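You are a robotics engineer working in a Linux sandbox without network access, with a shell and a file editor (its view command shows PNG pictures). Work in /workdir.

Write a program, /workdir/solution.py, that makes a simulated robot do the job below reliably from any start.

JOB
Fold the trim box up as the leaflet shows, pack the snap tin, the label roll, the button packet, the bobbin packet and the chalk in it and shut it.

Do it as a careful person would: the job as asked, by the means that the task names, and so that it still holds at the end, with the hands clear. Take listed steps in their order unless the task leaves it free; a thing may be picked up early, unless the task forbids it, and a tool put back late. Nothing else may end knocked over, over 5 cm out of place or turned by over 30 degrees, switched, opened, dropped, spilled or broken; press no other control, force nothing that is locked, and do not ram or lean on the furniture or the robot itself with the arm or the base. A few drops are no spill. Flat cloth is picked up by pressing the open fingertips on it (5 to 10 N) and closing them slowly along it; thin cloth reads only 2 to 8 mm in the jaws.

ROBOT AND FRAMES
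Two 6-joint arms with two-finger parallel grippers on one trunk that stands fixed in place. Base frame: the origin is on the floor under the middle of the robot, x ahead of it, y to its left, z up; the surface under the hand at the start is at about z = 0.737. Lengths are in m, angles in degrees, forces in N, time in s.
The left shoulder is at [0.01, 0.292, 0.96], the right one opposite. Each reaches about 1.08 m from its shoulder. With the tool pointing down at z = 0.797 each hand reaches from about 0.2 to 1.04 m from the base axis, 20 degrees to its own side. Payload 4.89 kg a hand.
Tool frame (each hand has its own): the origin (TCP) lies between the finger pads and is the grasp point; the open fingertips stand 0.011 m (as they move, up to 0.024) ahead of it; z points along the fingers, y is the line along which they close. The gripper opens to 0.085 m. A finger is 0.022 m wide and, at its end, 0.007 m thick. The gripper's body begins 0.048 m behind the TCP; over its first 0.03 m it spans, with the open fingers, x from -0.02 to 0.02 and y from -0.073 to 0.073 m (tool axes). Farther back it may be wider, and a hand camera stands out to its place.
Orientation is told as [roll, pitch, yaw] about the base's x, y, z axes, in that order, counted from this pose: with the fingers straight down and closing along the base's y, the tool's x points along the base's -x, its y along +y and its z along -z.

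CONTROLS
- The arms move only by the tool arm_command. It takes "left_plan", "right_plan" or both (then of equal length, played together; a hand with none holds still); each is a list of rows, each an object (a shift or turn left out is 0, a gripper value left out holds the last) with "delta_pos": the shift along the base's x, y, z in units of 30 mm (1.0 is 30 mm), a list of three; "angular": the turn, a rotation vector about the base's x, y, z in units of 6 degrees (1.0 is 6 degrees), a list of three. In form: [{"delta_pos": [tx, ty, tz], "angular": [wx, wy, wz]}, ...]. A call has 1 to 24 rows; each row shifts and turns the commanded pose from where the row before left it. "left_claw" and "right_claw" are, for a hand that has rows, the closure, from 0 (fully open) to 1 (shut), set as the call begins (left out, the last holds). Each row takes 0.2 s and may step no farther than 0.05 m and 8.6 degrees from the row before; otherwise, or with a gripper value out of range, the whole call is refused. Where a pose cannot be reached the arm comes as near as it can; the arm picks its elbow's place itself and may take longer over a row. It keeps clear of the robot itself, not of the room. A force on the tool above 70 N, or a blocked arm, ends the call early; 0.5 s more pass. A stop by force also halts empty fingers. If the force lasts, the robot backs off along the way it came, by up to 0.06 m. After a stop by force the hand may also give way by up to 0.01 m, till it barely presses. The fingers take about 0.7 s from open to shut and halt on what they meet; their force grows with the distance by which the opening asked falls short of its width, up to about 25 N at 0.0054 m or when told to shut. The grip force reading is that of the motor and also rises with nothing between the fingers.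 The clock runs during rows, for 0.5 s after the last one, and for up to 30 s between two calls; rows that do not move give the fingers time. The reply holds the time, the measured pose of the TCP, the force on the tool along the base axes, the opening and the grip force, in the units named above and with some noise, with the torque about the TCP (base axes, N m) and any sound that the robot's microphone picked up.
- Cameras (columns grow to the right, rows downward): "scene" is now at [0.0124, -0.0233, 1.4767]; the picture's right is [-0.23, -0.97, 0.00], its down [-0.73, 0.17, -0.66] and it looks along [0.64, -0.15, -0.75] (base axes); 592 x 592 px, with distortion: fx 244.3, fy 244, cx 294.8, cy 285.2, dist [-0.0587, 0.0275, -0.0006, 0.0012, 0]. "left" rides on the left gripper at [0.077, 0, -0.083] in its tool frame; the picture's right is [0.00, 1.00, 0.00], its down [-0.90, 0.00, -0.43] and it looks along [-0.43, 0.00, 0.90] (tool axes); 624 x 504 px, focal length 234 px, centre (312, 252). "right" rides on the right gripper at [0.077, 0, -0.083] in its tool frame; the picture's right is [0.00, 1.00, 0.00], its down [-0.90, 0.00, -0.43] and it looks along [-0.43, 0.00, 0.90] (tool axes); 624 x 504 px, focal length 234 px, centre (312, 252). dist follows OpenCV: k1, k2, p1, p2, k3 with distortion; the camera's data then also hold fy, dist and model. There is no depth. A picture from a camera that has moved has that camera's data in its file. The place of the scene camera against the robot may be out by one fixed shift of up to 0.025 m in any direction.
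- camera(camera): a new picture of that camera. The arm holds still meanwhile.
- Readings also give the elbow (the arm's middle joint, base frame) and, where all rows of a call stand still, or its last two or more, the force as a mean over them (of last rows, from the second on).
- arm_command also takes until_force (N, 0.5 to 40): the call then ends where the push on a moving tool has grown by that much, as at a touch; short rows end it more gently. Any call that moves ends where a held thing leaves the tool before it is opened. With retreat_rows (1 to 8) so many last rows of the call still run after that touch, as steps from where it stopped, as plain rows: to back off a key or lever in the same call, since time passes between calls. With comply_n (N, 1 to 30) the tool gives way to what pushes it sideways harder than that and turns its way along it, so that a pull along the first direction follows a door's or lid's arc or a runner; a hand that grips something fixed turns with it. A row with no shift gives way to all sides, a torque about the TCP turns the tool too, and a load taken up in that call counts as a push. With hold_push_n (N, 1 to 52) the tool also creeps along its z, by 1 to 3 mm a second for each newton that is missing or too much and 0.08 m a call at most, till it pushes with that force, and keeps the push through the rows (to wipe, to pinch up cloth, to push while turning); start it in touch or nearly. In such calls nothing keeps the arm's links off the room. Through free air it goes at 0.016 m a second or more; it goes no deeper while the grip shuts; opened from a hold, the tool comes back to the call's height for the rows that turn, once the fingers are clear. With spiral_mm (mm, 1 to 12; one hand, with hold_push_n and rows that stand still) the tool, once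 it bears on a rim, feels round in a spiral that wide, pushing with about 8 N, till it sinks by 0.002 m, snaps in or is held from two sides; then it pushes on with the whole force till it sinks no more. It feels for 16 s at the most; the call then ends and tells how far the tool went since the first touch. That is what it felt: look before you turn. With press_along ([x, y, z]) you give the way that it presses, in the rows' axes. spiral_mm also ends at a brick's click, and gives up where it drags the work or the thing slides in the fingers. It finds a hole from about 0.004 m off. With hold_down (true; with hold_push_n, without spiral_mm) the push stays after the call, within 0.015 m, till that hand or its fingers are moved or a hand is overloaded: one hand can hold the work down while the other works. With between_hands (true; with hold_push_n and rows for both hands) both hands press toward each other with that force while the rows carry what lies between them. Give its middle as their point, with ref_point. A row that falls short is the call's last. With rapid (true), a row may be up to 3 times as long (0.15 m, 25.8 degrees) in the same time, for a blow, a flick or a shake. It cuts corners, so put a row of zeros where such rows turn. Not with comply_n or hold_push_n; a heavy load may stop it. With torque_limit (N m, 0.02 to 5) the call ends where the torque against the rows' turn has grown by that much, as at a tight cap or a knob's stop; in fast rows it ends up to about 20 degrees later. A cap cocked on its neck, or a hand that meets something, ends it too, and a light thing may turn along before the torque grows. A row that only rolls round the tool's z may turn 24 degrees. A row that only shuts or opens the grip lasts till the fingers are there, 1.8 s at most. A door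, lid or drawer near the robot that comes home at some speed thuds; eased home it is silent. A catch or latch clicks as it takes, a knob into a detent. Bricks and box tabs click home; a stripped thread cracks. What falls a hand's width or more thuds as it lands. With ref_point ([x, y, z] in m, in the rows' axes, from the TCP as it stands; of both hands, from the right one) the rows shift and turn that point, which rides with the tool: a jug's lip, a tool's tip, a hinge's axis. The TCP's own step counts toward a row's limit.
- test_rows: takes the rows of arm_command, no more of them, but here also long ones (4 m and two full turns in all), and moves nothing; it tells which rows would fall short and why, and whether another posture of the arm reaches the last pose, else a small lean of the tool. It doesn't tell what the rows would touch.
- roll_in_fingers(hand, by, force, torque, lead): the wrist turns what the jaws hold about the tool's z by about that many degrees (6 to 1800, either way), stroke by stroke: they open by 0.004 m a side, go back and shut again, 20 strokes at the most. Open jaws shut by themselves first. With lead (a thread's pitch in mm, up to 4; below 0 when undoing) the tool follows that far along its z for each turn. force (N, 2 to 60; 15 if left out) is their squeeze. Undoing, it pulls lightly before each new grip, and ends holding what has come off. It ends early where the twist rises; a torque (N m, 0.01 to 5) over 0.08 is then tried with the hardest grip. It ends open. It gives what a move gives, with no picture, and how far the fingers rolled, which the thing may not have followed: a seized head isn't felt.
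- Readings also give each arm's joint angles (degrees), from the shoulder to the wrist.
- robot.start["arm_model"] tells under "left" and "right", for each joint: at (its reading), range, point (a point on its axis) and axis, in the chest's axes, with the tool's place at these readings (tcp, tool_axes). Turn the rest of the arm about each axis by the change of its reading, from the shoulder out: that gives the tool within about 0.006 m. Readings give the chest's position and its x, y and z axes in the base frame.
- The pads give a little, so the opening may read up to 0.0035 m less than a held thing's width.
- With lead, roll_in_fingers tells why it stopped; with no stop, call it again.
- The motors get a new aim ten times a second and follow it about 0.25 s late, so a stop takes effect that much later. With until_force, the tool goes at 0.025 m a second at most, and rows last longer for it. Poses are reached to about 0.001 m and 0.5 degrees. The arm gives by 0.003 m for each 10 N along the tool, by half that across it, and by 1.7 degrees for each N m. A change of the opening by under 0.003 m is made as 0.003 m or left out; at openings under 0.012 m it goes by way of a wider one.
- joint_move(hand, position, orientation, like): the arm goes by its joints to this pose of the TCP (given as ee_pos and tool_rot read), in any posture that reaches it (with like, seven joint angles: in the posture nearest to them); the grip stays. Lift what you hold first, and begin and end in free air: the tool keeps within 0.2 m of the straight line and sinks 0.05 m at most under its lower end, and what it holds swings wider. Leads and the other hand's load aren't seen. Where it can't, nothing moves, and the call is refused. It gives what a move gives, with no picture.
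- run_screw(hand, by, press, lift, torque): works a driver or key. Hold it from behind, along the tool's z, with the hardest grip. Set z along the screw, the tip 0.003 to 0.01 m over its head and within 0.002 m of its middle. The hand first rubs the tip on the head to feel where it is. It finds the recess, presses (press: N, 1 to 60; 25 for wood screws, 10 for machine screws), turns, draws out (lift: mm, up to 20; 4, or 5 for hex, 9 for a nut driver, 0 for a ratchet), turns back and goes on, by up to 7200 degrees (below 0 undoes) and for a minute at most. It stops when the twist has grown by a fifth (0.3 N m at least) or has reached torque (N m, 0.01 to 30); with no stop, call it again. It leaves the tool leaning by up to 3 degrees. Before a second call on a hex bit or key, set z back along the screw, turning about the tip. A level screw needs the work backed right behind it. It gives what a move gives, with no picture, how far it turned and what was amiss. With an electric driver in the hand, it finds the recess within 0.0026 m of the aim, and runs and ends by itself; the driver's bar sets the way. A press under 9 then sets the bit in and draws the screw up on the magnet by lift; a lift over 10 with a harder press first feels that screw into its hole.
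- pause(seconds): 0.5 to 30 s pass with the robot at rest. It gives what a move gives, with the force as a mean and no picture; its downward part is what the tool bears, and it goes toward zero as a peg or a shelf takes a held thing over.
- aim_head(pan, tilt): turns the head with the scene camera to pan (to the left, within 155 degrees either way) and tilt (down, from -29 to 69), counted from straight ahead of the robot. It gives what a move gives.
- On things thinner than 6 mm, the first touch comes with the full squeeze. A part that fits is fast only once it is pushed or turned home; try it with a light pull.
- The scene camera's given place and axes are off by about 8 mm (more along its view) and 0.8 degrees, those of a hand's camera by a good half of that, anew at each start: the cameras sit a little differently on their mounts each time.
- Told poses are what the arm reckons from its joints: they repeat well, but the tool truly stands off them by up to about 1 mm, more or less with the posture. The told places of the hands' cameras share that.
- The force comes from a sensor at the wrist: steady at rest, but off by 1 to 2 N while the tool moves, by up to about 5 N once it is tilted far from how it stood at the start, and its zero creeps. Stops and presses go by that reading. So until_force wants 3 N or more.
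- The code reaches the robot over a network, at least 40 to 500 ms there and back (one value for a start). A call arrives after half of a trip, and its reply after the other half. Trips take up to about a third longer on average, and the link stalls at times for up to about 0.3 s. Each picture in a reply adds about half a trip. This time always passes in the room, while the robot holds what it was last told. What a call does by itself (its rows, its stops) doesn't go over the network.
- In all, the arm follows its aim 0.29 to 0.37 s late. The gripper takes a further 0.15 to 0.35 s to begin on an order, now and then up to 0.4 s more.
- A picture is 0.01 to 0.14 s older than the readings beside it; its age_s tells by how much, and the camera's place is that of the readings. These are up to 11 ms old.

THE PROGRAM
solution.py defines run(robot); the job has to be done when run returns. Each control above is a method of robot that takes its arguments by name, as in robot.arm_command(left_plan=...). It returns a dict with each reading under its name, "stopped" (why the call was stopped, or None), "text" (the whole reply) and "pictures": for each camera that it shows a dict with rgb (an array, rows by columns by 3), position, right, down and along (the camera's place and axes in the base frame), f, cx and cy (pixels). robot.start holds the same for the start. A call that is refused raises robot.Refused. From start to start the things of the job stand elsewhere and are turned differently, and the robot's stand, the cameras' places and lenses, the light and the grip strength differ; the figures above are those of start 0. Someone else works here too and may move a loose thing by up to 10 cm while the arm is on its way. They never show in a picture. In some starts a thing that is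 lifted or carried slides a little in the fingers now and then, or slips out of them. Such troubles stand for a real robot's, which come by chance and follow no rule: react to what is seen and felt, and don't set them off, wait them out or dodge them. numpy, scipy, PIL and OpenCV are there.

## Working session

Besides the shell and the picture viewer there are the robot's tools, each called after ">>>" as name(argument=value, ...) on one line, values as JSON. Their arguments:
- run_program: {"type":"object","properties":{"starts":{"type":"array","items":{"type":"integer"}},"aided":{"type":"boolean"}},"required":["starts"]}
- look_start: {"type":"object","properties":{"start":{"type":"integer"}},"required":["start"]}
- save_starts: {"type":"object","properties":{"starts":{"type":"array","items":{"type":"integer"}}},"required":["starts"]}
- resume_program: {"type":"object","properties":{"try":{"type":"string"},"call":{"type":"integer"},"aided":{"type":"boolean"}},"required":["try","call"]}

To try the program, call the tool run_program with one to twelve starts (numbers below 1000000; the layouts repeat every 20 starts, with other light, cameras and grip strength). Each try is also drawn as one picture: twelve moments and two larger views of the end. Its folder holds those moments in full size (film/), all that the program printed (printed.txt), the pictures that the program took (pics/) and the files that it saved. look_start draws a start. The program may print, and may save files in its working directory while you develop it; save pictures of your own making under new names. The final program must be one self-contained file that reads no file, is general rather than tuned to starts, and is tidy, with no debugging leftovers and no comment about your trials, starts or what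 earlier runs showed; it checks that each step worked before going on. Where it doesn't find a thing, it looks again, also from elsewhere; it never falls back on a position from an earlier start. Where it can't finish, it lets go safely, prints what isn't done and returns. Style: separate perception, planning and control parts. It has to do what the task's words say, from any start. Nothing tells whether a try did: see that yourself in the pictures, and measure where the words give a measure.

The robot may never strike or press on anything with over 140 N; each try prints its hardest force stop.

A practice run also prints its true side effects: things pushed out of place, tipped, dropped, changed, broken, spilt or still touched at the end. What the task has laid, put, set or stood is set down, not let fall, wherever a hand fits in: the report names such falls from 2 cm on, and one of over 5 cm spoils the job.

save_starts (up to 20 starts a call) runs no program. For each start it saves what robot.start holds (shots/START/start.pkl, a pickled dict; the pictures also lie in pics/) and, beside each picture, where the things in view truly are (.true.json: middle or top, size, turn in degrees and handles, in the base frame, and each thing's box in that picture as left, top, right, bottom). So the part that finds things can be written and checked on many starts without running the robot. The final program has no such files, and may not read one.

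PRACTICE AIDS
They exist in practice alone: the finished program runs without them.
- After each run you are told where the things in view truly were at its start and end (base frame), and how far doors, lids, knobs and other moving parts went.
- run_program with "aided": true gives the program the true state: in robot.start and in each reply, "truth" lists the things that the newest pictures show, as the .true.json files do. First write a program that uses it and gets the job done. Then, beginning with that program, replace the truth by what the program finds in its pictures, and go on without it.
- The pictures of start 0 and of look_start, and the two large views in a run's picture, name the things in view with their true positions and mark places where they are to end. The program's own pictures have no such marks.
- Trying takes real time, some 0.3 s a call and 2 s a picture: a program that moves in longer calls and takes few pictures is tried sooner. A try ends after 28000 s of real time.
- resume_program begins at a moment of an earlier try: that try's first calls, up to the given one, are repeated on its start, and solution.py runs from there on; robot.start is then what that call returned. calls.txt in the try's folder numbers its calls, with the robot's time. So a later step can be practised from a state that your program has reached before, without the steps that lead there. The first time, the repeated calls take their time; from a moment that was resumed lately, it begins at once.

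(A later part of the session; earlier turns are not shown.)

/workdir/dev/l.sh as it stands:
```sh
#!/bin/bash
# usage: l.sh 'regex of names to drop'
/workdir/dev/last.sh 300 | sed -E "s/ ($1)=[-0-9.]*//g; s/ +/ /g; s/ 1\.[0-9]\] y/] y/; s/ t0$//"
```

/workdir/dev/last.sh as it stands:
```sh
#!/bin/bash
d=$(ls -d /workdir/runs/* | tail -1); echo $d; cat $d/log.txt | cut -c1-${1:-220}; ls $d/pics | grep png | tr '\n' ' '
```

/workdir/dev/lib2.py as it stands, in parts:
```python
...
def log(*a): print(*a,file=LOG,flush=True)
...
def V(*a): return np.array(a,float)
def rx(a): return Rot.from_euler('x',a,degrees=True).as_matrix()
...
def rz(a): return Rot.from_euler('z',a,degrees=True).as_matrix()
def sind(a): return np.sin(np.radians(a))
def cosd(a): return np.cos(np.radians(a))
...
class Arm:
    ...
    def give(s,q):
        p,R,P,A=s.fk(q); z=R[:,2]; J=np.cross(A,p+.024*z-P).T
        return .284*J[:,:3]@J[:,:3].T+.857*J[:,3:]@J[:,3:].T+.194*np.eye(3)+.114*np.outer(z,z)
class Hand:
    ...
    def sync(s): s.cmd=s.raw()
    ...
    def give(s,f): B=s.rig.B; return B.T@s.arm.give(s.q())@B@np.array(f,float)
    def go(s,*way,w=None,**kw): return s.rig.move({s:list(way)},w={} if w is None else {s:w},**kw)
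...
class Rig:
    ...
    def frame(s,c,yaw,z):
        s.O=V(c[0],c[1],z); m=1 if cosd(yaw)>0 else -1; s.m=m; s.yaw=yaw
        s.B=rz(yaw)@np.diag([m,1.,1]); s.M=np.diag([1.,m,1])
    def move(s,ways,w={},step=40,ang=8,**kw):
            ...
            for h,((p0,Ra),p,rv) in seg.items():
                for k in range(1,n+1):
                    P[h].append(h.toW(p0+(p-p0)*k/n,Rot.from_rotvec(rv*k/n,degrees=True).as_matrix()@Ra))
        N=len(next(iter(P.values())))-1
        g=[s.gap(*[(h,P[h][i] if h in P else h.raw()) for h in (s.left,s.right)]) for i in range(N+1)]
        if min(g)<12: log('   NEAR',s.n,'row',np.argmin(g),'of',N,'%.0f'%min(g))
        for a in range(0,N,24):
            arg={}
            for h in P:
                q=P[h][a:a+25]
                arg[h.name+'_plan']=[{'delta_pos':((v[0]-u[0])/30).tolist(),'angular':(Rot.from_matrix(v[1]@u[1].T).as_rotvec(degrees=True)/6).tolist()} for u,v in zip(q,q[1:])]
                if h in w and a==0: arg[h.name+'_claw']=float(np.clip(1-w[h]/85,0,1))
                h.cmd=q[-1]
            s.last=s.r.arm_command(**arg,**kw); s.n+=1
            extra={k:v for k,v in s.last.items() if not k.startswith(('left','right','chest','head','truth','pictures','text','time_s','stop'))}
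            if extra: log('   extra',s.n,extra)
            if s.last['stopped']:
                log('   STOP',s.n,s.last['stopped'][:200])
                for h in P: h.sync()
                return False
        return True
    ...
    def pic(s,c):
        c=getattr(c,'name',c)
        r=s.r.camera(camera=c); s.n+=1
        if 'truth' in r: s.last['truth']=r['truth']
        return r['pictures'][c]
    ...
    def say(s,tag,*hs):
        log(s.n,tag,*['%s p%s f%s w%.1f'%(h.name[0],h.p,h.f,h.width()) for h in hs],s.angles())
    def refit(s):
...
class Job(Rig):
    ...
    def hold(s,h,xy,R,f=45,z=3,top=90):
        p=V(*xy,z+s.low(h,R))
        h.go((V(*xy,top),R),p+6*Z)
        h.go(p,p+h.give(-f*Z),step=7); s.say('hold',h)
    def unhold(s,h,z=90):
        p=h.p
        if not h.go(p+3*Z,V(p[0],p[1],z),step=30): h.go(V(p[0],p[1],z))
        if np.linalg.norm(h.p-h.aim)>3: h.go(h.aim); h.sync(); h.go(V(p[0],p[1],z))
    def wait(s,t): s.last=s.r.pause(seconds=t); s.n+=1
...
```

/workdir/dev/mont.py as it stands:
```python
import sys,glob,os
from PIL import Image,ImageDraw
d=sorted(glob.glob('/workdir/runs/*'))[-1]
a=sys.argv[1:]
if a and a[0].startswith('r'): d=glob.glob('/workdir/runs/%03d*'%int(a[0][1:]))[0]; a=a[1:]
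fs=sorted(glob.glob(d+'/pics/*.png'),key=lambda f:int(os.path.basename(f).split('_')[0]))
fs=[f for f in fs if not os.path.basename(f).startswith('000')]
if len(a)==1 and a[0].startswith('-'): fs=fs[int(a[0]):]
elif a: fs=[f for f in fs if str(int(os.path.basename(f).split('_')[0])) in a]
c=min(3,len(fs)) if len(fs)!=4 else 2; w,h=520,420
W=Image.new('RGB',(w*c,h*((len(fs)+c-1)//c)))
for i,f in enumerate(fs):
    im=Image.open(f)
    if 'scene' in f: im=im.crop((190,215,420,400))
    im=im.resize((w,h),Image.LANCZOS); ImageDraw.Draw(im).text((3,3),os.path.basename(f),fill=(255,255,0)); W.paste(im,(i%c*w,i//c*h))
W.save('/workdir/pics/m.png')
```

```bash
cd /workdir && dev/l.sh '.fe|iw|wt|fw|.s'; tail -1 runs/035_start19/calls.txt
```

```text
/workdir/runs/035_start19
frame 621.2 -129.5 -1.53 z 749.4
3 pinch l p[ -0.4 304.9 17.2] f[-0.4 -0.3 -0.3] w3.2 lf=64.7 rbe=82.2 lbe=82.4 llw=93.2 box[-0.2 0.5] y-2
4 raise l p[ 0.1 292.7 77.8] f[ 0.8 -0.3 0.6] w2.9 lf=59.7 l=8 rbe=82.2 lbe=82.4 bw=10.2 llw=93.2 box[-0.2 0.5] y-2
5 raise l p[ -0.1 246.8 151.9] f[0.6 0.6 2.4] w2.9 lf=54.1 l=14.8 rbe=83.2 lbe=83.3 bw=28 llw=93.2 box[-0.2 0.5] y-2
6 raise l p[ -0.4 176. 204.4] f[-1.3 -0.6 1.5] w2.9 lf=49.8 bw=54.8 l=10.4 rbe=87 lbe=87 llw=93.2 box[-0.2 0.5] y-2
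7 raise l p[ -0.6 105.4 224.1] f[ 0.8 -0.6 1.1] w3.2 lf=44.9 bw=75.2 l=8.9 rbe=88.6 lbe=88.6 llw=93.2 box[-0.2 0.5] y-2
 UNREACH 7 left 0.063 [ 41.6 74.5 2. 36.2 122.8 49.8]
 UNREACH 7 left 0.221 [ 42.5 84. 2. 21.5 124.1 51.4]
 UNREACH 7 left 0.749 [ 43.5 112. 2. -66. 130.9 60.6]
 NEAR 7 row 5 of 6 -25
8 raise l p[ -0.9 68.9 224.4] f[-3.6 -0.6 -4.5] w2.9 lf=41.3 bw=85.2 rbe=89.2 l=8.3 lbe=89.2 llw=93.2 box[-0.2 0.5] y-1
10 held l p[ -1. 68.5 224.4] f[-2.4 -0.7 -3.9] w2.9 lf=41.4 bw=85.2 rbe=89.2 l=8.5 lbe=89.2 llw=93.2 box[-0.2 0.5] y-1
 UNREACH 10 left 0.749 [ 43.6 112. 2. -66. 131.3 60.9]
 UNREACH 10 left 0.195 [ 42.4 82.6 2. 23.9 124.2 51.3]
 UNREACH 10 left 0.020 [ 41.4 72. 2. 39.1 122.9 49.7]
 NEAR 10 row 0 of 14 -19
11 down l p[ -2.1 240.9 176.2] f[-1.6 18.9 18.3] w3.5 lf=46.1 rbe=85.7 bw=41.5 lbe=85.7 llw=93.2 box[-0.3 3.5 6.6] y-1 t3
14 rest l p[ -0.9 238.2 230.4] f[-0.3 0.2 0.4] w30.1 lf=44.1 rbe=85.2 lbe=85.2 bw=37.4 rlw=92.5 box[-1.3 3.5] y-1
20 hold r p[ -0.7 -74. 57.3] f[ 1. 1.3 -24.4] w0.0 lf=44.1 rlw=92.5 llw=93.2 rbe=85.2 lbe=85.2 box[-2.3 3.4] y-1
22 under l p[ -3.4 263.9 89.3] f[-1.9 -1.3 0.3] w0.0 lf=44.1 rlw=92.5 llw=93.2 bw=36.9 rbe=85.2 box[-2.3 3.4] y-1
23 push l p[ -3.2 225.5 132.4] f[-1.8 -1.4 0.2] w0.0 lf=44.1 rlw=92.5 llw=93.2 bw=47.4 rbe=86.4 box[-2.3 3.4] y-1
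24 push l p[ -3.5 167.8 163.6] f[-1.5 -1.6 0.8] w0.0 lf=44.1 l=3.3 rlw=92.5 llw=93.2 bw=65.6 rbe=87.9 box[-2.3 3.4] y-1
25 push l p[ -2.9 96.3 169.9] f[-1.8 -1.5 -0.1] w0.0 lf=44.1 l=6.4 rlw=92.5 llw=93.2 bw=86.5 rbe=89.3 box[-2.3 3.4 2.6] y-1
26 push l p[ -3.2 66.6 160.7] f[-0.6 -2. -0.7] w0.0 l=15.6 lf=44.1 rlw=92.5 llw=93.2 bw=90.5 rbe=90 box[-2.3 3.4] y-1
27 push l p[ -3.6 31.9 137.9] f[-1.5 -1.8 -1. ] w0.0 l=36.7 lf=44.1 rlw=92.5 llw=93.2 bw=90.5 rbe=90 box[-2.3 3.4] y-1
28 push l p[ -2.9 10.1 109.5] f[-0.9 -1.8 -0.7] w0.0 l=55.8 lf=44.2 rlw=92.5 llw=93.2 bw=90.5 rbe=90 box[-2.3 3.4] y-1
30 held l p[ -3.3 10.3 109.3] f[-0.8 -0.8 -1.2] w0.0 r p[ -0.8 -74. 57.3] f[ 1.2 1.3 -24.3] w0.0 l=55.9 lf=44.2 rlw=92.5 llw=93.2 bw=90.5 rbe=90 lbe=90 box[-2.3 3.4] y-1
213_left.png 223_scene.png 227_scene.png 235_scene.png 243_scene.png 198 363.8 s camera
```

```bash
cd /workdir
cat > dev/e19.py <<'EOF'
def run(robot):
    b=Job(robot); b.frame((625,-130),-2,749.4); b.pic('scene'); b.refit(); F,K=b.F,b.K
    RF=rz(90)@R0; RL=rz(-90)@R0
    E=lambda a:V(0,cosd(a),sind(a))
    def onlid(th,la,r): return V(0,86.5,1.5)+48*E(th)+r*E(th+la)
    def onflap(th,la,ph,r,o=1.5): return onlid(th,la,163.1)+r*E(th+la+ph)+o*E(th+la+ph-90)
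    def under(th,la,tau,r=125): return (onlid(th,la,r)+1.5*E(th+la-90)+11*E(-tau),rx(-tau)@RL)
    F.go(F.aim+12*Z,F.aim+V(0,-60,25),step=20); F.go(F.aim); F.sync(); b.pic('scene'); b.say('free',F,K)
    K.go(under(91,70,10),step=10); b.say('push',K)
    def tuck(al,ph,r=24): return (onflap(89,91-al,ph,r)-11*E(20),rx(20)@RF)
    F.go(V(0,-145,140),(V(0,-100,145),rx(20)@RF),tuck(30,40),tuck(24,55),step=12); b.pic('scene'); b.say('take',F,K)
    K.go(K.aim+V(0,20,25),(V(0,120,90),rx(-15)@RL),V(0,115,32),V(0,100,32),step=15); b.pic('scene'); b.say('back',F,K)
    for al,ph in ((24,70),(22,85),(20,100),(18,106),(14,105),(11,104)):
        F.go(tuck(al,ph),step=3); b.say('tuck',F,K)
    b.pic('scene'); b.pic(F)
    F.go(F.aim+V(0,-20,6),step=6); b.say('let',F,K)
    F.go(V(0,-105,110),(V(0,-55,110),RF),V(0,-55,85),step=20); b.pic('scene')
    for z in (70,60,54,51,48,44):
        F.go(V(0,-55,z),step=5); b.say('shut',F,K)
    b.wait(8)
    F.go(V(0,-55,60),V(0,-55,150)); K.go(V(0,130,40),V(0,150,150)); b.pic('scene'); b.say('end')
    b.move({F:[V(0,-200,220)],K:[V(0,200,220)]})
    b.wait(20); b.pic(F); b.pic(K); b.pic('scene'); b.say('end')
EOF
cat dev/lib2.py dev/e19.py > solution.py
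```

```text
(no output)
```

>>> resume_program(try="runs/035_start19", call=198, aided=true)

```text
start 19: the program ran to its end; ended at 432 s after 35 calls; force stops 0; side effects: none; picture: runs/036_start19/film.png
truly, at the start (base frame, m): trim box middle [0.625, -0.13, 0.751], turned -2.0 degrees; snap tin middle [0.608, -0.37, 0.759], turned 141.0 degrees; trim box inside top [0.625, -0.128, 0.753], turned -2.0 degrees; label roll middle [0.634, 0.273, 0.76], turned 129.0 degrees; button packet middle [0.475, -0.363, 0.76], turned -119.0 degrees; bobbin packet middle [0.776, -0.394, 0.76], turned 1.0 degrees; chalk middle [0.928, 0.217, 0.758], turned -156.0 degrees; trim box left lid wing middle [0.527, 0.093, 0.751], turned to 0.0 degrees (shut 90.0, open 0.0); trim box lid middle [0.632, 0.086, 0.751], turned to 0.0 degrees (shut 90.0, open 0.0); trim box lid flap middle [0.635, 0.187, 0.751], turned to 0.0 degrees (shut 90.0, open 0.0); trim box left back ear middle [0.513, -0.016, 0.751], turned to 0.0 degrees (shut 90.0, open 0.0); trim box back wall middle [0.629, -0.019, 0.751], turned to -0.0 degrees (shut 90.0, open 0.0); trim box right lid wing middle [0.738, 0.086, 0.751], turned to 0.0 degrees (shut 90.0, open 0.0); trim box left front ear middle [0.506, -0.239, 0.751], turned to -0.0 degrees (shut 90.0, open 0.0); trim box inner wall middle [0.62, -0.295, 0.751], turned to 0.0 degrees (shut 90.0, open 0.0); trim box wall top middle [0.621, -0.268, 0.751], turned to -0.0 degrees (shut 90.0, open 0.0)
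truly, at the end (base frame, m): trim box middle [0.619, -0.15, 0.751], turned -2.0 degrees; snap tin middle [0.608, -0.371, 0.759], turned 141.0 degrees; trim box inside top [0.619, -0.149, 0.753], turned -2.0 degrees; label roll middle [0.634, 0.273, 0.76], turned 129.0 degrees; button packet middle [0.475, -0.363, 0.76], turned -119.0 degrees; bobbin packet middle [0.776, -0.394, 0.76], turned 1.0 degrees; chalk middle [0.928, 0.217, 0.758], turned -156.0 degrees; trim box lid flap middle [0.621, -0.091, 0.956], turned to 48.8 degrees (shut 90.0, open 0.0); trim box lid middle [0.622, -0.054, 0.868], turned to 51.7 degrees (shut 90.0, open 0.0); trim box left lid wing middle [0.536, -0.07, 0.867], turned to 93.1 degrees (shut 90.0, open 0.0); trim box wall top middle [0.616, -0.234, 0.799], turned to 93.5 degrees (shut 90.0, open 0.0); trim box right lid wing middle [0.708, -0.075, 0.867], turned to 92.5 degrees (shut 90.0, open 0.0); trim box front wall middle [0.616, -0.237, 0.775], turned to 89.4 degrees (shut 90.0, open 0.0); trim box inner wall middle [0.617, -0.23, 0.775], turned to 85.6 degrees (shut 90.0, open 0.0); trim box back wall middle [0.622, -0.049, 0.77], turned to 52.1 degrees (shut 90.0, open 0.0); trim box right side middle [0.711, -0.153, 0.775], turned to 89.6 degrees (shut 90.0, open 0.0)
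truly, parts that move: trim box left lid wing turns from 90 (shut) to 0 (open) degrees: 0 at the start, 0 to 93.2 on the way, 93.1 at the end; trim box lid turns from 90 (shut) to 0 (open) degrees: 0 at the start, -0.2 to 88.7 on the way, 51.7 at the end; trim box lid flap turns from 90 (shut) to 0 (open) degrees: 0 at the start, 0 to 64.7 on the way, 48.8 at the end; trim box left back ear turns from 90 (shut) to 0 (open) degrees: 0 at the start, 0 to 90 on the way, 86.9 at the end; trim box back wall turns from 90 (shut) to 0 (open) degrees: -0 at the start, -0 to 90.5 on the way, 52.1 at the end; trim box right lid wing turns from 90 (shut) to 0 (open) degrees: 0 at the start, 0 to 92.5 on the way, 92.5 at the end; trim box left front ear turns from 90 (shut) to 0 (open) degrees: -0 at the start, -0 to -0 on the way, -0 at the end; trim box inner wall turns from 90 (shut) to 0 (open) degrees: 0 at the start, 0 to 85.6 on the way, 85.6 at the end
```

```bash
cd /workdir && dev/l.sh '.fe|iw|wt|fw|.s|.be'; tail -1 runs/036_start19/calls.txt; python3 dev/mont.py -6
```

```text
/workdir/runs/036_start19
frame 618.8 -126.0 -1.28 z 749.4
4 free r p[ -0.2 -136.4 74. ] f[ 1.6 0.2 -1.3] w0.0 l p[ -0.4 6.6 109.1] f[-1. -0.7 -0.8] w0.0 l=55.9 lf=44.2 rlw=92.5 llw=93.2 bw=90.5 box[-0.8 -1.] y-1
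5 push l p[ -0.3 -21.1 88.6] f[-1.2 -0.5 -1.8] w0.0 l=67.8 lf=44.2 llw=93.2 rlw=92.5 bw=90.5 box[ 0.6 -19.] y-2
7 take r p[ -0. -93. 100.2] f[ 1.4 0.3 -1.4] w0.0 l p[ -0.6 -21.2 88.3] f[-1. -0.4 -0.8] w0.0 lf=44.5 l=70.9 llw=93.1 rlw=92.5 bw=90.5 box[ 0.6 -18.] y-2
9 back r p[ 0. -94.1 100.7] f[ 0.8 0.2 -1.1] w0.0 l p[ -0.1 100.3 30.3] f[-1. -0.7 -0.2] w0.0 lf=44.5 bw=90.2 l=70.6 rlw=92.5 llw=93.1 box[ 1.6 -16.] y-2
10 tuck r p[ 0.3 -90.5 95.7] f[ 1.2 0.6 -0.9] w0.0 l p[ -0.1 100.5 30.6] f[-1.4 -0.4 -0.3] w0.0 lf=44.5 bw=90.1 l=72.5 rlw=92.5 llw=93.1 box[ 1.4 -11.] y-2
11 tuck r p[ 0.4 -86.7 85.8] f[ 1. 0.5 -1. ] w0.0 l p[ -0.1 100.5 30.6] f[-1.3 -0.5 -0.3] w0.0 lf=44.5 bw=90.1 l=76.1 rlw=92.5 llw=93.1 box[ 1.3 -4.] y-2
12 tuck r p[ 0.2 -82.8 77.6] f[ 0.7 0.8 -1.1] w0.0 l p[ -0.1 100.6 30.5] f[-1.4 -0.8 -0.1] w0.0 lf=44.5 bw=90.1 l=78.9 llw=93.1 rlw=92.5 box[1.2 2.] y-2
13 tuck r p[ -0.4 -81.6 72.4] f[ 1.2 2.6 -1.4] w0.0 l p[ 0.1 101.1 30.6] f[-1. -3.2 -0.5] w0.0 lf=44.5 bw=89 l=82.1 llw=93.1 rlw=92.5 box[1.2 2.] y-3
14 tuck r p[ -0.8 -83. 60.5] f[ 0.9 2.6 -1.6] w0.0 l p[ 0.1 101. 30.6] f[-1. -3.3 -0.4] w0.0 lf=44.5 bw=88.5 l=86.8 llw=93.1 rlw=92.5 box[1.2 2.] y-3
15 tuck r p[ -0.7 -83.6 54.8] f[ 2.2 0.8 -6.4] w0.0 l p[ -0. 100.8 30.6] f[-1.6 -2.7 -0.3] w0.0 lf=25.6 bw=88.6 l=88.7 llw=93.1 rlw=92.5 box[1.2 1.] y-3
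18 let r p[ -0.4 -103.7 58. ] f[0.9 0.2 0.1] w0.0 l p[ -0.1 100.2 30.9] f[-1.3 -0.6 -0.2] w0.0 lf=48.5 bw=88.7 l=81.7 llw=93.1 rlw=92.5 box[1.2 0.] y-3
21 shut r p[ -0. -55.1 69.2] f[0.4 0.1 0.2] w0.0 l p[ -0.1 100.2 30.9] f[-1. -0.6 -0.4] w0.0 bw=55.5 l=51.7 llw=93.1 rlw=92.5 box[ 0.7 -24.] y-2
22 shut r p[ -0.1 -55.2 59. ] f[ 0.3 -0.2 0.4] w0.0 l p[ -0.1 100.2 30.9] f[-0.8 -0.9 -0.2] w0.0 bw=55.4 l=51.7 llw=93.1 rlw=92.5 box[ 0.7 -24.] y-2
23 shut r p[ -0. -55.2 52.9] f[ 0.1 -0.3 0.2] w0.0 l p[ -0.1 100.2 30.8] f[-1. -0.8 -0.1] w0.0 bw=55.4 l=51.7 llw=93.1 rlw=92.5 box[ 0.7 -24.] y-2
24 shut r p[ -0.1 -55.2 49.9] f[ 0.5 -0.3 0.5] w0.0 l p[ -0.1 100.2 30.8] f[-1.1 -1. -0.1] w0.0 bw=55.4 l=51.7 llw=93.1 rlw=92.5 box[ 0.7 -24.] y-2
25 shut r p[ -0.2 -55.3 47.3] f[0.4 0.2 0.4] w0.0 l p[ -0.1 100.2 30.8] f[-1. -0.9 -0.3] w0.0 bw=55.3 l=51.7 llw=93.1 rlw=92.5 box[ 0.7 -24.] y-2
26 shut r p[ -0.4 -55.1 43.1] f[ 0. -0.2 0.6] w0.0 l p[ -0.1 100.2 30.9] f[-0.9 -0.7 0. ] w0.0 bw=55.3 l=51.7 llw=93.1 rlw=92.5 box[ 0.7 -24.] y-2
30 end lf=48.8 l=51.7 llw=93.1 rlw=92.5 bw=52.1 box[ 0.7 -24.] y-2
35 end lf=48.8 l=51.7 llw=93.1 rlw=92.5 bw=52.1 box[ 0.7 -24.] y-2
247_scene.png 248_scene.png 251_scene.png 254_scene.png 256_scene.png 263_scene.png 264_right.png 267_scene.png 277_scene.png 281_right.png 282_left.png 283_scene.png 233 432.2 s camera
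```

View /workdir/pics/m.png

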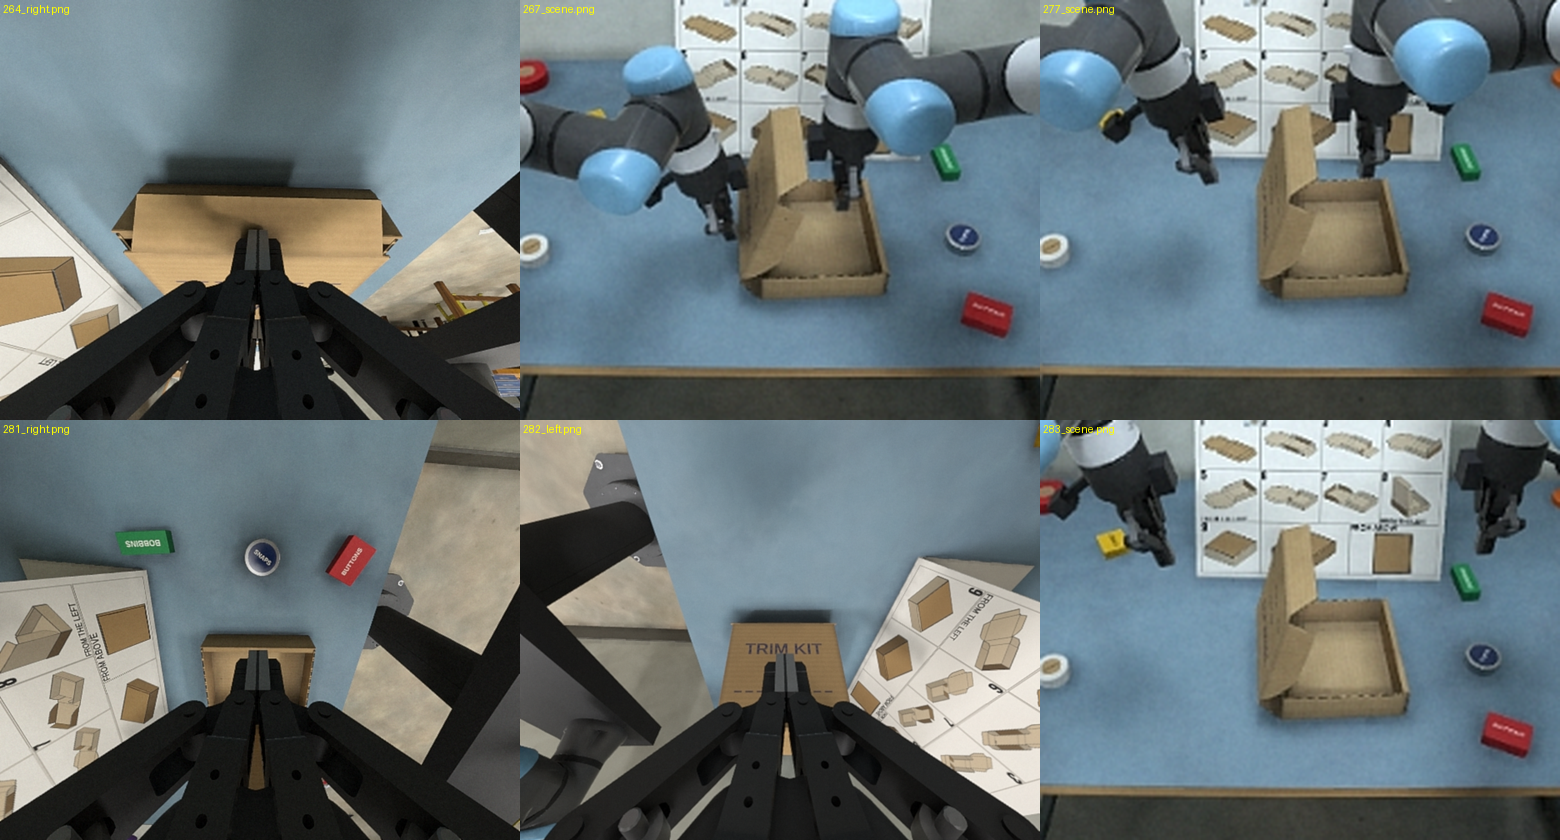

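```bash
cd /workdir && python3 - <<'EOF'
s=open('dev/e19.py').read()
s=s.replace("    K.go(under(91,70,10),step=10); b.say('push',K)\n","    b.refit()\n")
s=s.replace("F.go(F.aim+12*Z,F.aim+V(0,-60,25),step=20)","F.go(F.aim+16*Z,F.aim+18*Z,F.aim+V(0,-60,25),step=20)")
s=s.replace("F.go(V(0,-145,140),(V(0,-100,145),rx(20)@RF),tuck(30,40),tuck(24,55),step=12)","F.go(V(0,-145,160),(V(0,-90,165),rx(20)@RF),tuck(36,44),tuck(28,50),step=12)")
s=s.replace("((24,70),(22,85)","((26,60),(24,72),(22,85)")
open('dev/e19.py','w').write(s)
EOF
cat dev/lib2.py dev/e19.py > solution.py
```

```text
(no output)
```

>>> resume_program(try="runs/035_start19", call=198, aided=true)

```text
start 19: the program ran to its end; ended at 433 s after 35 calls; force stops 0; side effects: none; picture: runs/037_start19/film.png
truly, at the start (base frame, m): trim box middle [0.625, -0.13, 0.751], turned -2.0 degrees; snap tin middle [0.608, -0.37, 0.759], turned 141.0 degrees; trim box inside top [0.625, -0.128, 0.753], turned -2.0 degrees; label roll middle [0.634, 0.273, 0.76], turned 129.0 degrees; button packet middle [0.475, -0.363, 0.76], turned -119.0 degrees; bobbin packet middle [0.776, -0.394, 0.76], turned 1.0 degrees; chalk middle [0.928, 0.217, 0.758], turned -156.0 degrees; trim box left lid wing middle [0.527, 0.093, 0.751], turned to 0.0 degrees (shut 90.0, open 0.0); trim box lid middle [0.632, 0.086, 0.751], turned to 0.0 degrees (shut 90.0, open 0.0); trim box lid flap middle [0.635, 0.187, 0.751], turned to 0.0 degrees (shut 90.0, open 0.0); trim box left back ear middle [0.513, -0.016, 0.751], turned to 0.0 degrees (shut 90.0, open 0.0); trim box back wall middle [0.629, -0.019, 0.751], turned to -0.0 degrees (shut 90.0, open 0.0); trim box right lid wing middle [0.738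, 0.086, 0.751], turned to 0.0 degrees (shut 90.0, open 0.0); trim box left front ear middle [0.506, -0.239, 0.751], turned to -0.0 degrees (shut 90.0, open 0.0); trim box inner wall middle [0.62, -0.295, 0.751], turned to 0.0 degrees (shut 90.0, open 0.0); trim box wall top middle [0.621, -0.268, 0.751], turned to -0.0 degrees (shut 90.0, open 0.0)
truly, at the end (base frame, m): trim box middle [0.617, -0.152, 0.751], turned -2.0 degrees; snap tin middle [0.608, -0.371, 0.759], turned 141.0 degrees; trim box inside top [0.617, -0.15, 0.753], turned -2.0 degrees; label roll middle [0.634, 0.273, 0.76], turned 129.0 degrees; button packet middle [0.475, -0.363, 0.76], turned -119.0 degrees; bobbin packet middle [0.776, -0.394, 0.76], turned 1.0 degrees; chalk middle [0.928, 0.217, 0.758], turned -156.0 degrees; trim box lid flap middle [0.62, -0.063, 0.96], turned to 56.9 degrees (shut 90.0, open 0.0); trim box lid middle [0.621, -0.04, 0.87], turned to 43.7 degrees (shut 90.0, open 0.0); trim box right lid wing middle [0.706, -0.062, 0.871], turned to 92.5 degrees (shut 90.0, open 0.0); trim box left lid wing middle [0.534, -0.057, 0.871], turned to 93.1 degrees (shut 90.0, open 0.0); trim box wall top middle [0.615, -0.235, 0.799], turned to 93.5 degrees (shut 90.0, open 0.0); trim box front wall middle [0.615, -0.239, 0.775], turned to 89.4 degrees (shut 90.0, open 0.0); trim box inner wall middle [0.615, -0.231, 0.775], turned to 85.6 degrees (shut 90.0, open 0.0); trim box back wall middle [0.62, -0.05, 0.77], turned to 50.4 degrees (shut 90.0, open 0.0); trim box left side middle [0.526, -0.149, 0.775], turned to 89.6 degrees (shut 90.0, open 0.0)
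truly, parts that move: trim box left lid wing turns from 90 (shut) to 0 (open) degrees: 0 at the start, 0 to 93.2 on the way, 93.1 at the end; trim box lid turns from 90 (shut) to 0 (open) degrees: 0 at the start, 0 to 77.9 on the way, 43.7 at the end; trim box lid flap turns from 90 (shut) to 0 (open) degrees: 0 at the start, 0 to 99.1 on the way, 56.9 at the end; trim box left back ear turns from 90 (shut) to 0 (open) degrees: 0 at the start, 0 to 89.8 on the way, 89.6 at the end; trim box back wall turns from 90 (shut) to 0 (open) degrees: -0 at the start, -0 to 90.5 on the way, 50.4 at the end; trim box right lid wing turns from 90 (shut) to 0 (open) degrees: 0 at the start, 0 to 92.5 on the way, 92.5 at the end; trim box left front ear turns from 90 (shut) to 0 (open) degrees: -0 at the start, -0 to -0 on the way, -0 at the end; trim box inner wall turns from 90 (shut) to 0 (open) degrees: 0 at the start, 0 to 85.6 on the way, 85.6 at the end
```

```bash
cd /workdir && dev/l.sh '.fe|iw|wt|fw|.s|.be|.lw'; tail -1 runs/037_start19/calls.txt
```

```text
/workdir/runs/037_start19
frame 618.8 -126.0 -1.28 z 749.4
4 free r p[ -0.1 -136.1 74.3] f[ 1.5 0. -0.8] w0.0 l p[ -0.4 6.6 109.1] f[-1.1 -0.8 -1. ] w0.0 l=55.9 lf=44.2 bw=90.5 box[-0.8 -1.] y-2
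frame 618.4 -126.6 -1.61 z 749.4
6 take r p[ 0.3 -90.7 114.6] f[ 1.6 0.1 -0.8] w0.0 l p[ -0.2 7.1 108.7] f[-1. -0.4 -0.3] w0.0 lf=57.1 l=60.2 bw=90.5 box[-0.4 -1.4] y-2
8 back r p[ 0.3 -90.6 114.8] f[ 1.6 0.4 -1. ] w0.0 l p[ -0.7 100.1 32.1] f[-1.2 -0.8 -0.1] w0.0 lf=58.7 bw=90.3 l=59.6 box[-0.4 0.6] y-2
9 tuck r p[ -0. -91. 104.5] f[ 1.1 0.7 -1.4] w0.0 l p[ -0.7 100.2 31.9] f[-1.1 -0.8 -0.2] w0.0 lf=63.8 bw=90.4 l=62.2 box[0.6 1.6] y-2
10 tuck r p[ 0.4 -89.8 94.9] f[ 1.4 1.3 -1.2] w0.0 l p[ -0.7 100.3 32. ] f[-0.9 -1.6 0.1] w0.0 lf=73 bw=90.3 l=64.3 box[0.6 1.6] y-1
11 tuck r p[ -0.2 -86.8 86.1] f[ 1.3 2.3 -1.3] w0.0 l p[ -0.7 100.4 32. ] f[-1. -2.4 0.3] w0.0 lf=83.7 bw=90.2 l=66.3 box[-0.4 1.6] y-2
12 tuck r p[ 0. -82.9 77.8] f[ 1.1 2.8 -1.6] w0.0 l p[ -0.7 100.5 32. ] f[-1.2 -3.2 -0.3] w0.0 lf=94.9 bw=89.9 l=68.7 box[-0.4 1.6] y-2
13 tuck r p[ 0.1 -81.6 72.1] f[ 0.8 3.1 -1.6] w0.0 l p[ -0.7 100.7 32. ] f[-0.9 -3.3 -0.1] w0.0 lf=99.1 bw=89.8 l=70.6 box[0.6 1.6] y-2
14 tuck r p[ -0.1 -83.3 60.5] f[ 1.1 2.2 -1.6] w0.0 l p[ -0.7 100.5 32. ] f[-1. -3.2 0. ] w0.0 lf=99.1 bw=89.6 l=74.9 box[-0.4 1.6] y-2
15 tuck r p[ 0.2 -84.3 52.5] f[ 1.2 2.3 -1.1] w0.0 l p[ -0.7 100.4 31.9] f[-0.6 -2.6 0. ] w0.0 lf=98.1 bw=89.6 l=77.7 box[0.6 1.6] y-1
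18 let r p[ 0.2 -103.7 57.9] f[ 0.9 -0.1 -0.8] w0.0 l p[ -0.7 100.1 32. ] f[-1.2 -0.7 0.1] w0.0 lf=66.4 bw=87.6 l=77.9 box[-0.4 -0.4] y-2
21 shut r p[ -0.4 -55.8 69.1] f[ 0.3 -0.1 0.8] w0.0 l p[ -0.7 100. 31.9] f[-1.3 -0.8 0. ] w0.0 bw=54.3 l=43.4 lf=56.9 box[ 0.3 -25.4] y-2
22 shut r p[ -0.3 -55.6 59.1] f[0.7 0.2 0.5] w0.0 l p[ -0.8 100. 31.9] f[-1.1 -0.6 -0.3] w0.0 bw=54.3 l=43.4 lf=56.9 box[ 0.3 -25.4] y-2
23 shut r p[ -0.1 -55.7 53.1] f[0. 0. 0.8] w0.0 l p[ -0.7 100. 31.8] f[-1.1 -0.7 0. ] w0.0 bw=54.3 l=43.5 lf=56.9 box[ 0.3 -25.4] y-2
24 shut r p[ -0.2 -55.7 49.9] f[0.4 0.1 0.3] w0.0 l p[ -0.7 100. 31.8] f[-1.2 -0.5 -0.1] w0.0 bw=54.2 l=43.5 lf=56.9 box[ 0.3 -25.4] y-2
25 shut r p[ 0.1 -55.6 47.7] f[ 0.3 -0.3 0.2] w0.0 l p[ -0.7 100. 31.8] f[-0.9 -0.8 -0.1] w0.0 bw=54.2 l=43.5 lf=56.9 box[ 0.3 -25.4] y-2
26 shut r p[ -0.1 -55.6 43.7] f[ 0. -0.5 0.2] w0.0 l p[ -0.7 100. 31.8] f[-0.9 -0.8 0. ] w0.0 bw=54.2 l=43.5 lf=56.9 box[ 0.3 -25.4] y-2
30 end l=43.7 lf=56.9 bw=50.4 box[ -0.7 -25.4] y-2
35 end lf=56.9 l=43.7 bw=50.4 box[ -0.7 -25.4] y-2
248_scene.png 249_scene.png 252_scene.png 254_scene.png 256_scene.png 264_scene.png 265_right.png 268_scene.png 278_scene.png 282_right.png 283_left.png 284_scene.png 233 432.6 s camera
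```

```bash
cd /workdir
python3 - <<'EOF'
s=open('/workdir/dev/lib2.py').read()
s=s.replace("            if s.last['stopped']:","            for h in P:\n                if np.linalg.norm(h.f)<5 and np.linalg.norm(h.p-h.aim)>6: log('   DESYNC',s.n,h.name,h.p-h.aim,s.last['text'][:200].split('time_s')[0]); h.sync()\n            if s.last['stopped']:")
open('/workdir/dev/lib2.py','w').write(s)
EOF
sed -n '180,190p' runs/035_start19/calls.txt | tr '\n' ';'
cat > dev/e20.py <<'EOF'
def run(robot):
    b=Job(robot); b.frame((625,-130),-2,749.4); b.pic('scene'); b.refit(); F,K=b.F,b.K
    RF=rz(90)@R0; RL=rz(-90)@R0
    E=lambda a:V(0,cosd(a),sind(a))
    def onlid(th,la,r): return V(0,86.5,1.5)+48*E(th)+r*E(th+la)
    def onflap(th,la,ph,r,o=1.5): return onlid(th,la,163.1)+r*E(th+la+ph)+o*E(th+la+ph-90)
    b.unhold(F); F.go((V(0,-60,90),rx(30)@RF)); b.hold(F,(0,-72),rx(30)@RF,f=25,z=51); b.pic('scene'); b.refit()
    def under(th,la,tau,r=125,f=0): return (onlid(th,la,r)+1.5*E(th+la-90)+11*E(-tau)-K.give(f*E(th+la-90)),rx(-tau)@RL)
    K.go((V(0,300,230),rx(-20)@RL),(V(0,300,130),rx(-50)@RL),under(33,0,50),w=0)
    K.go(under(55,0,45),under(78,2,40),under(80,2,40,32),step=15); b.say('slid',K)
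    for la,tau in ((10,35),(28,25),(45,15)):
        K.go(under(90.5,la,tau,32,8),step=5); b.say('push',K)
    F.go(F.aim+16*Z,F.aim+18*Z,F.aim+V(0,-70,25),step=20); b.pic('scene'); b.say('free',F,K)
    K.go(under(90.5,55,12,32,7),under(90.5,66,10,32,6),step=4); b.say('push',K)
    def tuck(al,ph,r=24): return (onflap(90,90-al,ph,r)-11*E(20),rx(20)@RF)
    F.go(V(0,-145,130),(V(0,-100,135),rx(20)@RF),tuck(26,45,30),step=15); b.pic('scene'); b.say('take',F,K)
    for al,ph,r in ((24,65,28),(24,85,24),(24,108,20)):
        F.go(tuck(al,ph,r),step=3); b.say('tuck',F,K)
    for al in (19,14,10):
        b.move({F:[tuck(al,106,20)],K:[under(90.5,90-al,10,32,12)]},step=4); b.say('down',F,K)
    F.go(F.aim+V(0,-25,0),step=6); b.say('let',F,K)
    for f in (15,25,35):
        K.go(under(90.5,90,10,32,f),step=3); b.say('shut',K)
    F.go(V(0,-115,90),(V(0,-60,90),RF),V(0,-60,60),step=20); b.pic('scene')
    for z in (52,49,46):
        F.go(V(0,-60,z),step=5); b.say('shut',F,K)
    b.wait(10)
    b.move({F:[V(0,-60,70),V(0,-200,220)],K:[V(0,60,70),V(0,200,220)]}); b.pic('scene'); b.say('end')
    b.wait(20); b.pic(F); b.pic(K); b.pic('scene'); b.say('end')
EOF
cat dev/lib2.py dev/e20.py > solution.py
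```

```text
180 334.2 s arm_command;181 335.3 s arm_command;182 335.4 s camera;183 337.0 s arm_command;184 337.9 s arm_command;185 338.9 s arm_command;186 341.0 s arm_command;187 342.1 s arm_command;188 343.5 s arm_command;189 348.0 s arm_command;190 348.1 s camera;
```

>>> resume_program(try="runs/035_start19", call=182, aided=true)

```text
start 19: the program ran to its end; ended at 416 s after 38 calls; force stops 0; side effects: none; picture: runs/038_start19/film.png
truly, at the start (base frame, m): trim box middle [0.625, -0.13, 0.751], turned -2.0 degrees; snap tin middle [0.608, -0.37, 0.759], turned 141.0 degrees; trim box inside top [0.625, -0.128, 0.753], turned -2.0 degrees; label roll middle [0.634, 0.273, 0.76], turned 129.0 degrees; button packet middle [0.475, -0.363, 0.76], turned -119.0 degrees; bobbin packet middle [0.776, -0.394, 0.76], turned 1.0 degrees; chalk middle [0.928, 0.217, 0.758], turned -156.0 degrees; trim box left lid wing middle [0.527, 0.093, 0.751], turned to 0.0 degrees (shut 90.0, open 0.0); trim box lid middle [0.632, 0.086, 0.751], turned to 0.0 degrees (shut 90.0, open 0.0); trim box lid flap middle [0.635, 0.187, 0.751], turned to 0.0 degrees (shut 90.0, open 0.0); trim box left back ear middle [0.513, -0.016, 0.751], turned to 0.0 degrees (shut 90.0, open 0.0); trim box back wall middle [0.629, -0.019, 0.751], turned to -0.0 degrees (shut 90.0, open 0.0); trim box right lid wing middle [0.738, 0.086, 0.751], turned to 0.0 degrees (shut 90.0, open 0.0); trim box left front ear middle [0.506, -0.239, 0.751], turned to -0.0 degrees (shut 90.0, open 0.0); trim box inner wall middle [0.62, -0.295, 0.751], turned to 0.0 degrees (shut 90.0, open 0.0); trim box wall top middle [0.621, -0.268, 0.751], turned to -0.0 degrees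 (shut 90.0, open 0.0)
truly, at the end (base frame, m): trim box middle [0.612, -0.335, 0.751], turned -1.0 degrees; snap tin middle [0.604, -0.448, 0.759], turned 134.0 degrees; trim box inside top [0.612, -0.333, 0.753], turned -1.0 degrees; label roll middle [0.634, 0.273, 0.76], turned 129.0 degrees; button packet middle [0.475, -0.363, 0.76], turned -119.0 degrees; bobbin packet middle [0.776, -0.394, 0.76], turned 1.0 degrees; chalk middle [0.928, 0.217, 0.758], turned -156.0 degrees; trim box lid flap middle [0.618, -0.079, 0.895], turned to 56.6 degrees (shut 90.0, open 0.0); trim box wall top middle [0.61, -0.418, 0.799], turned to 93.5 degrees (shut 90.0, open 0.0); trim box inner wall middle [0.61, -0.414, 0.775], turned to 85.6 degrees (shut 90.0, open 0.0); trim box front wall middle [0.61, -0.421, 0.775], turned to 89.4 degrees (shut 90.0, open 0.0); trim box right side middle [0.704, -0.337, 0.775], turned to 89.6 degrees (shut 90.0, open 0.0); trim box left side middle [0.52, -0.333, 0.775], turned to 89.6 degrees (shut 90.0, open 0.0); trim box right back ear middle [0.679, -0.251, 0.775], turned to 85.1 degrees (shut 90.0, open 0.0); trim box left back ear middle [0.549, -0.248, 0.775], turned to 85.1 degrees (shut 90.0, open 0.0); trim box right lid wing middle [0.702, -0.154, 0.845], turned to 92.5 degrees (shut 90.0, open 0.0)
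truly, parts that move: trim box left lid wing turns from 90 (shut) to 0 (open) degrees: 0 at the start, 0 to 93.2 on the way, 93.1 at the end; trim box lid turns from 90 (shut) to 0 (open) degrees: 0 at the start, -0.5 to 14.8 on the way, 0.1 at the end; trim box lid flap turns from 90 (shut) to 0 (open) degrees: 0 at the start, 0 to 64.7 on the way, 56.6 at the end; trim box left back ear turns from 90 (shut) to 0 (open) degrees: 0 at the start, 0 to 89.2 on the way, 85.1 at the end; trim box back wall turns from 90 (shut) to 0 (open) degrees: -0 at the start, -0 to 85.2 on the way, 33 at the end; trim box right lid wing turns from 90 (shut) to 0 (open) degrees: 0 at the start, 0 to 92.5 on the way, 92.5 at the end; trim box left front ear turns from 90 (shut) to 0 (open) degrees: -0 at the start, -0 to -0 on the way, -0 at the end; trim box inner wall turns from 90 (shut) to 0 (open) degrees: 0 at the start, 0 to 85.6 on the way, 85.6 at the end
```

```bash
cd /workdir && dev/l.sh '.fe|iw|wt|fw|.s|.be|.lw' | sed 's/ w0.0//g'; tail -1 runs/038_start19/calls.txt
```

```text
/workdir/runs/038_start19
frame 620.2 -125.8 -1.29 z 749.4
 DESYNC 2 right [ -2. -2.7 -12.5] 
5 hold r p[ -2.1 -71.6 46.2] f[ 1.1 0.1 -1.5] lf=44.1 box[-1. -7.2] y-1
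frame 618.7 -132.9 -1.22 z 749.4
8 slid l p[ -1. 109.9 72.3] f[-1.7 -1.2 0.1] lf=44.1 bw=39.3 box[ -2.3 -111.2] y-2
9 push l p[-0.9 88.7 73.5] f[-1.7 -1.7 -0.3] lf=46.7 bw=42.3 box[ -2. -126.2] y-2
10 push l p[-1.6 79.8 71.7] f[-1.4 -1.2 -0.4] l=0.8 bw=42.4 lf=54.9 box[ -1.6 -147.2] y-1
11 push l p[-1.1 73.1 66.8] f[-1. -1. -0.5] bw=40.6 l=0.6 lf=60.5 box[ -2.1 -172.2] y-2
13 free r p[ -1. -134.4 71.2] f[ 1.2 0.3 -0.8] l p[-1.1 73.1 66.7] f[-1. -1.1 -0.3] lf=56.8 bw=40.3 box[ -2. -173.2] y-2
14 push l p[-1.5 67. 57.9] f[-0.5 -0. -0.6] lf=56.7 bw=38.9 box[ -1.7 -189.2] y-1
16 take r p[ -0.1 -99.3 108.7] f[ 1.2 0.3 -0.4] l p[-1.4 67.1 58.1] f[-0.6 -0.2 -0.4] lf=56.6 bw=38.5 box[ -1.7 -190.2] y-2
17 tuck r p[ -0.8 -94.9 94.3] f[ 0.9 0.3 -0.3] l p[-1.4 67.1 58. ] f[-1.1 -0.3 -0.1] lf=56.6 bw=38.5 box[ -1.7 -190.2] y-2
18 tuck r p[ 0. -85.9 91.7] f[ 1. 0.7 -0.2] l p[-1.4 67.1 58. ] f[-0.9 -0.1 -0.4] lf=56.6 bw=38.5 box[ -1.7 -190.2] y-2
19 tuck r p[ -0.7 -76.4 91.9] f[1. 0.4 0. ] l p[-1.4 67.1 58. ] f[-0.9 -0.4 -0.2] lf=56.6 bw=38.5 box[ -1.7 -190.2] y-2
20 down r p[ -1. -80.8 78.7] f[ 0.7 0.1 -0.2] l p[-2.6 66.2 52.6] f[-1.1 -0.2 -0.3] lf=56.6 bw=38.5 box[ -1.7 -190.2] y-2
21 down r p[ -0.4 -83.4 65.5] f[ 0.9 0.1 -0.3] l p[-1.8 65.4 49.6] f[-0.8 -0.7 -0.8] bw=38.5 lf=56.6 box[ -1.6 -191.2] y-2
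22 down r p[ -0.3 -84. 54.8] f[ 1. 0.2 -0.6] l p[-2. 65.1 47.7] f[-0.8 -0.4 -0.4] bw=38.4 lf=56.4 box[ -1.6 -191.2] y-2
23 let r p[ -0.1 -108.9 54.5] f[ 0.9 -0.1 -0.3] l p[-2. 65.1 47.8] f[-0.7 -0.8 -0.8] bw=38.4 lf=56.4 box[ -1.6 -192.2] y-2
24 shut l p[-1.7 65.2 40.3] f[-1.1 -0.7 -0.7] bw=37.2 lf=56.7 box[ -1.6 -194.2] y-2
25 shut l p[-3.6 65.9 35.3] f[-0.9 -1. -1.1] bw=35.5 lf=57.7 box[ -2.5 -197.2] y-1
26 shut l p[-4.5 66.1 29.5] f[-1. -1.2 -1.1] bw=33.7 lf=58.8 box[ -2.4 -201.2] y-1
29 shut r p[ -0.7 -59.9 52. ] f[ 0.2 -0.6 0.3] l p[-4.6 66.4 29.5] f[-1. -0.6 -0.2] l=-0.5 bw=33.7 lf=56.6 box[ -2.4 -202.2] y-1
30 shut r p[ -0.8 -59.9 49. ] f[ 0.2 -0.4 0.5] l p[-4.6 66.4 29.5] f[-1. -0.3 -0.1] l=-0.5 bw=33.7 lf=56.6 box[ -2.4 -202.2] y-1
31 shut r p[ -0.7 -59.6 46.3] f[ 0.1 -0.2 -0.6] l p[-4.7 66.5 29.4] f[-1. -0.9 -0.2] bw=33.1 lf=56.6 box[ -2.4 -202.2] y-1
34 end lf=56.6 box[ -2.4 -202.2] y-1
38 end lf=56.6 box[ -2.4 -202.2] y-1
229_scene.png 230_scene.png 235_scene.png 242_scene.png 245_scene.png 257_scene.png 263_scene.png 265_right.png 266_left.png 268_scene.png 220 416.4 s camera
```

```bash
cd /workdir && python3 - <<'EOF'
s=open('dev/e20.py').read()
s=s.replace("b.unhold(F); F.go((V(0,-60,90),rx(30)@RF)); b.hold(F,(0,-72),rx(30)@RF,f=25,z=51)","b.unhold(F); F.go((V(0,-60,90),rx(18)@RF)); b.wait(1); F.sync(); b.hold(F,(0,-80),rx(18)@RF,f=20,z=47.5)")
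s=s.replace("((10,35),(28,25),(45,15))","((10,35),(22,28),(34,22))").replace("K.go(under(90.5,55,12,32,7),","K.go(under(90.5,45,16,32,7),under(90.5,55,12,32,7),")
open('dev/e20.py','w').write(s)
EOF
cat dev/lib2.py dev/e20.py > solution.py
```

```text
(no output)
```

>>> resume_program(try="runs/035_start19", call=182, aided=true)

```text
start 19: the program ran to its end; ended at 417 s after 39 calls; force stops 0; side effects: none; picture: runs/039_start19/film.png
truly, at the start (base frame, m): trim box middle [0.625, -0.13, 0.751], turned -2.0 degrees; snap tin middle [0.608, -0.37, 0.759], turned 141.0 degrees; trim box inside top [0.625, -0.128, 0.753], turned -2.0 degrees; label roll middle [0.634, 0.273, 0.76], turned 129.0 degrees; button packet middle [0.475, -0.363, 0.76], turned -119.0 degrees; bobbin packet middle [0.776, -0.394, 0.76], turned 1.0 degrees; chalk middle [0.928, 0.217, 0.758], turned -156.0 degrees; trim box left lid wing middle [0.527, 0.093, 0.751], turned to 0.0 degrees (shut 90.0, open 0.0); trim box lid middle [0.632, 0.086, 0.751], turned to 0.0 degrees (shut 90.0, open 0.0); trim box lid flap middle [0.635, 0.187, 0.751], turned to 0.0 degrees (shut 90.0, open 0.0); trim box left back ear middle [0.513, -0.016, 0.751], turned to 0.0 degrees (shut 90.0, open 0.0); trim box back wall middle [0.629, -0.019, 0.751], turned to -0.0 degrees (shut 90.0, open 0.0); trim box right lid wing middle [0.738, 0.086, 0.751], turned to 0.0 degrees (shut 90.0, open 0.0); trim box left front ear middle [0.506, -0.239, 0.751], turned to -0.0 degrees (shut 90.0, open 0.0); trim box inner wall middle [0.62, -0.295, 0.751], turned to 0.0 degrees (shut 90.0, open 0.0); trim box wall top middle [0.621, -0.268, 0.751], turned to -0.0 degrees (shut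 90.0, open 0.0)
truly, at the end (base frame, m): trim box middle [0.617, -0.251, 0.751], turned -1.0 degrees; snap tin middle [0.608, -0.371, 0.759], turned 141.0 degrees; trim box inside top [0.617, -0.249, 0.753], turned -1.0 degrees; label roll middle [0.634, 0.273, 0.76], turned 129.0 degrees; button packet middle [0.475, -0.363, 0.76], turned -119.0 degrees; bobbin packet middle [0.776, -0.394, 0.76], turned 1.0 degrees; chalk middle [0.928, 0.217, 0.758], turned -156.0 degrees; trim box lid flap middle [0.622, -0.038, 0.936], turned to 44.4 degrees (shut 90.0, open 0.0); trim box wall top middle [0.615, -0.335, 0.799], turned to 93.5 degrees (shut 90.0, open 0.0); trim box lid middle [0.621, -0.082, 0.85], turned to 13.1 degrees (shut 90.0, open 0.0); trim box front wall middle [0.615, -0.338, 0.775], turned to 89.4 degrees (shut 90.0, open 0.0); trim box inner wall middle [0.615, -0.331, 0.775], turned to 85.6 degrees (shut 90.0, open 0.0); trim box left lid wing middle [0.535, -0.093, 0.863], turned to 93.1 degrees (shut 90.0, open 0.0); trim box right lid wing middle [0.707, -0.097, 0.863], turned to 92.4 degrees (shut 90.0, open 0.0); trim box left side middle [0.525, -0.249, 0.775], turned to 89.6 degrees (shut 90.0, open 0.0); trim box right side middle [0.708, -0.253, 0.775], turned to 89.6 degrees (shut 90.0, open 0.0)
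truly, parts that move: trim box left lid wing turns from 90 (shut) to 0 (open) degrees: 0 at the start, 0 to 93.2 on the way, 93.1 at the end; trim box lid turns from 90 (shut) to 0 (open) degrees: 0 at the start, -0.4 to 36.1 on the way, 13.1 at the end; trim box lid flap turns from 90 (shut) to 0 (open) degrees: 0 at the start, 0 to 44.4 on the way, 44.4 at the end; trim box left back ear turns from 90 (shut) to 0 (open) degrees: 0 at the start, 0 to 90.1 on the way, 87.3 at the end; trim box back wall turns from 90 (shut) to 0 (open) degrees: -0 at the start, -0 to 90.6 on the way, 57.5 at the end; trim box right lid wing turns from 90 (shut) to 0 (open) degrees: 0 at the start, 0 to 92.5 on the way, 92.4 at the end; trim box left front ear turns from 90 (shut) to 0 (open) degrees: -0 at the start, -0 to 89.6 on the way, 89.6 at the end; trim box inner wall turns from 90 (shut) to 0 (open) degrees: 0 at the start, 0 to 85.6 on the way, 85.6 at the end
```

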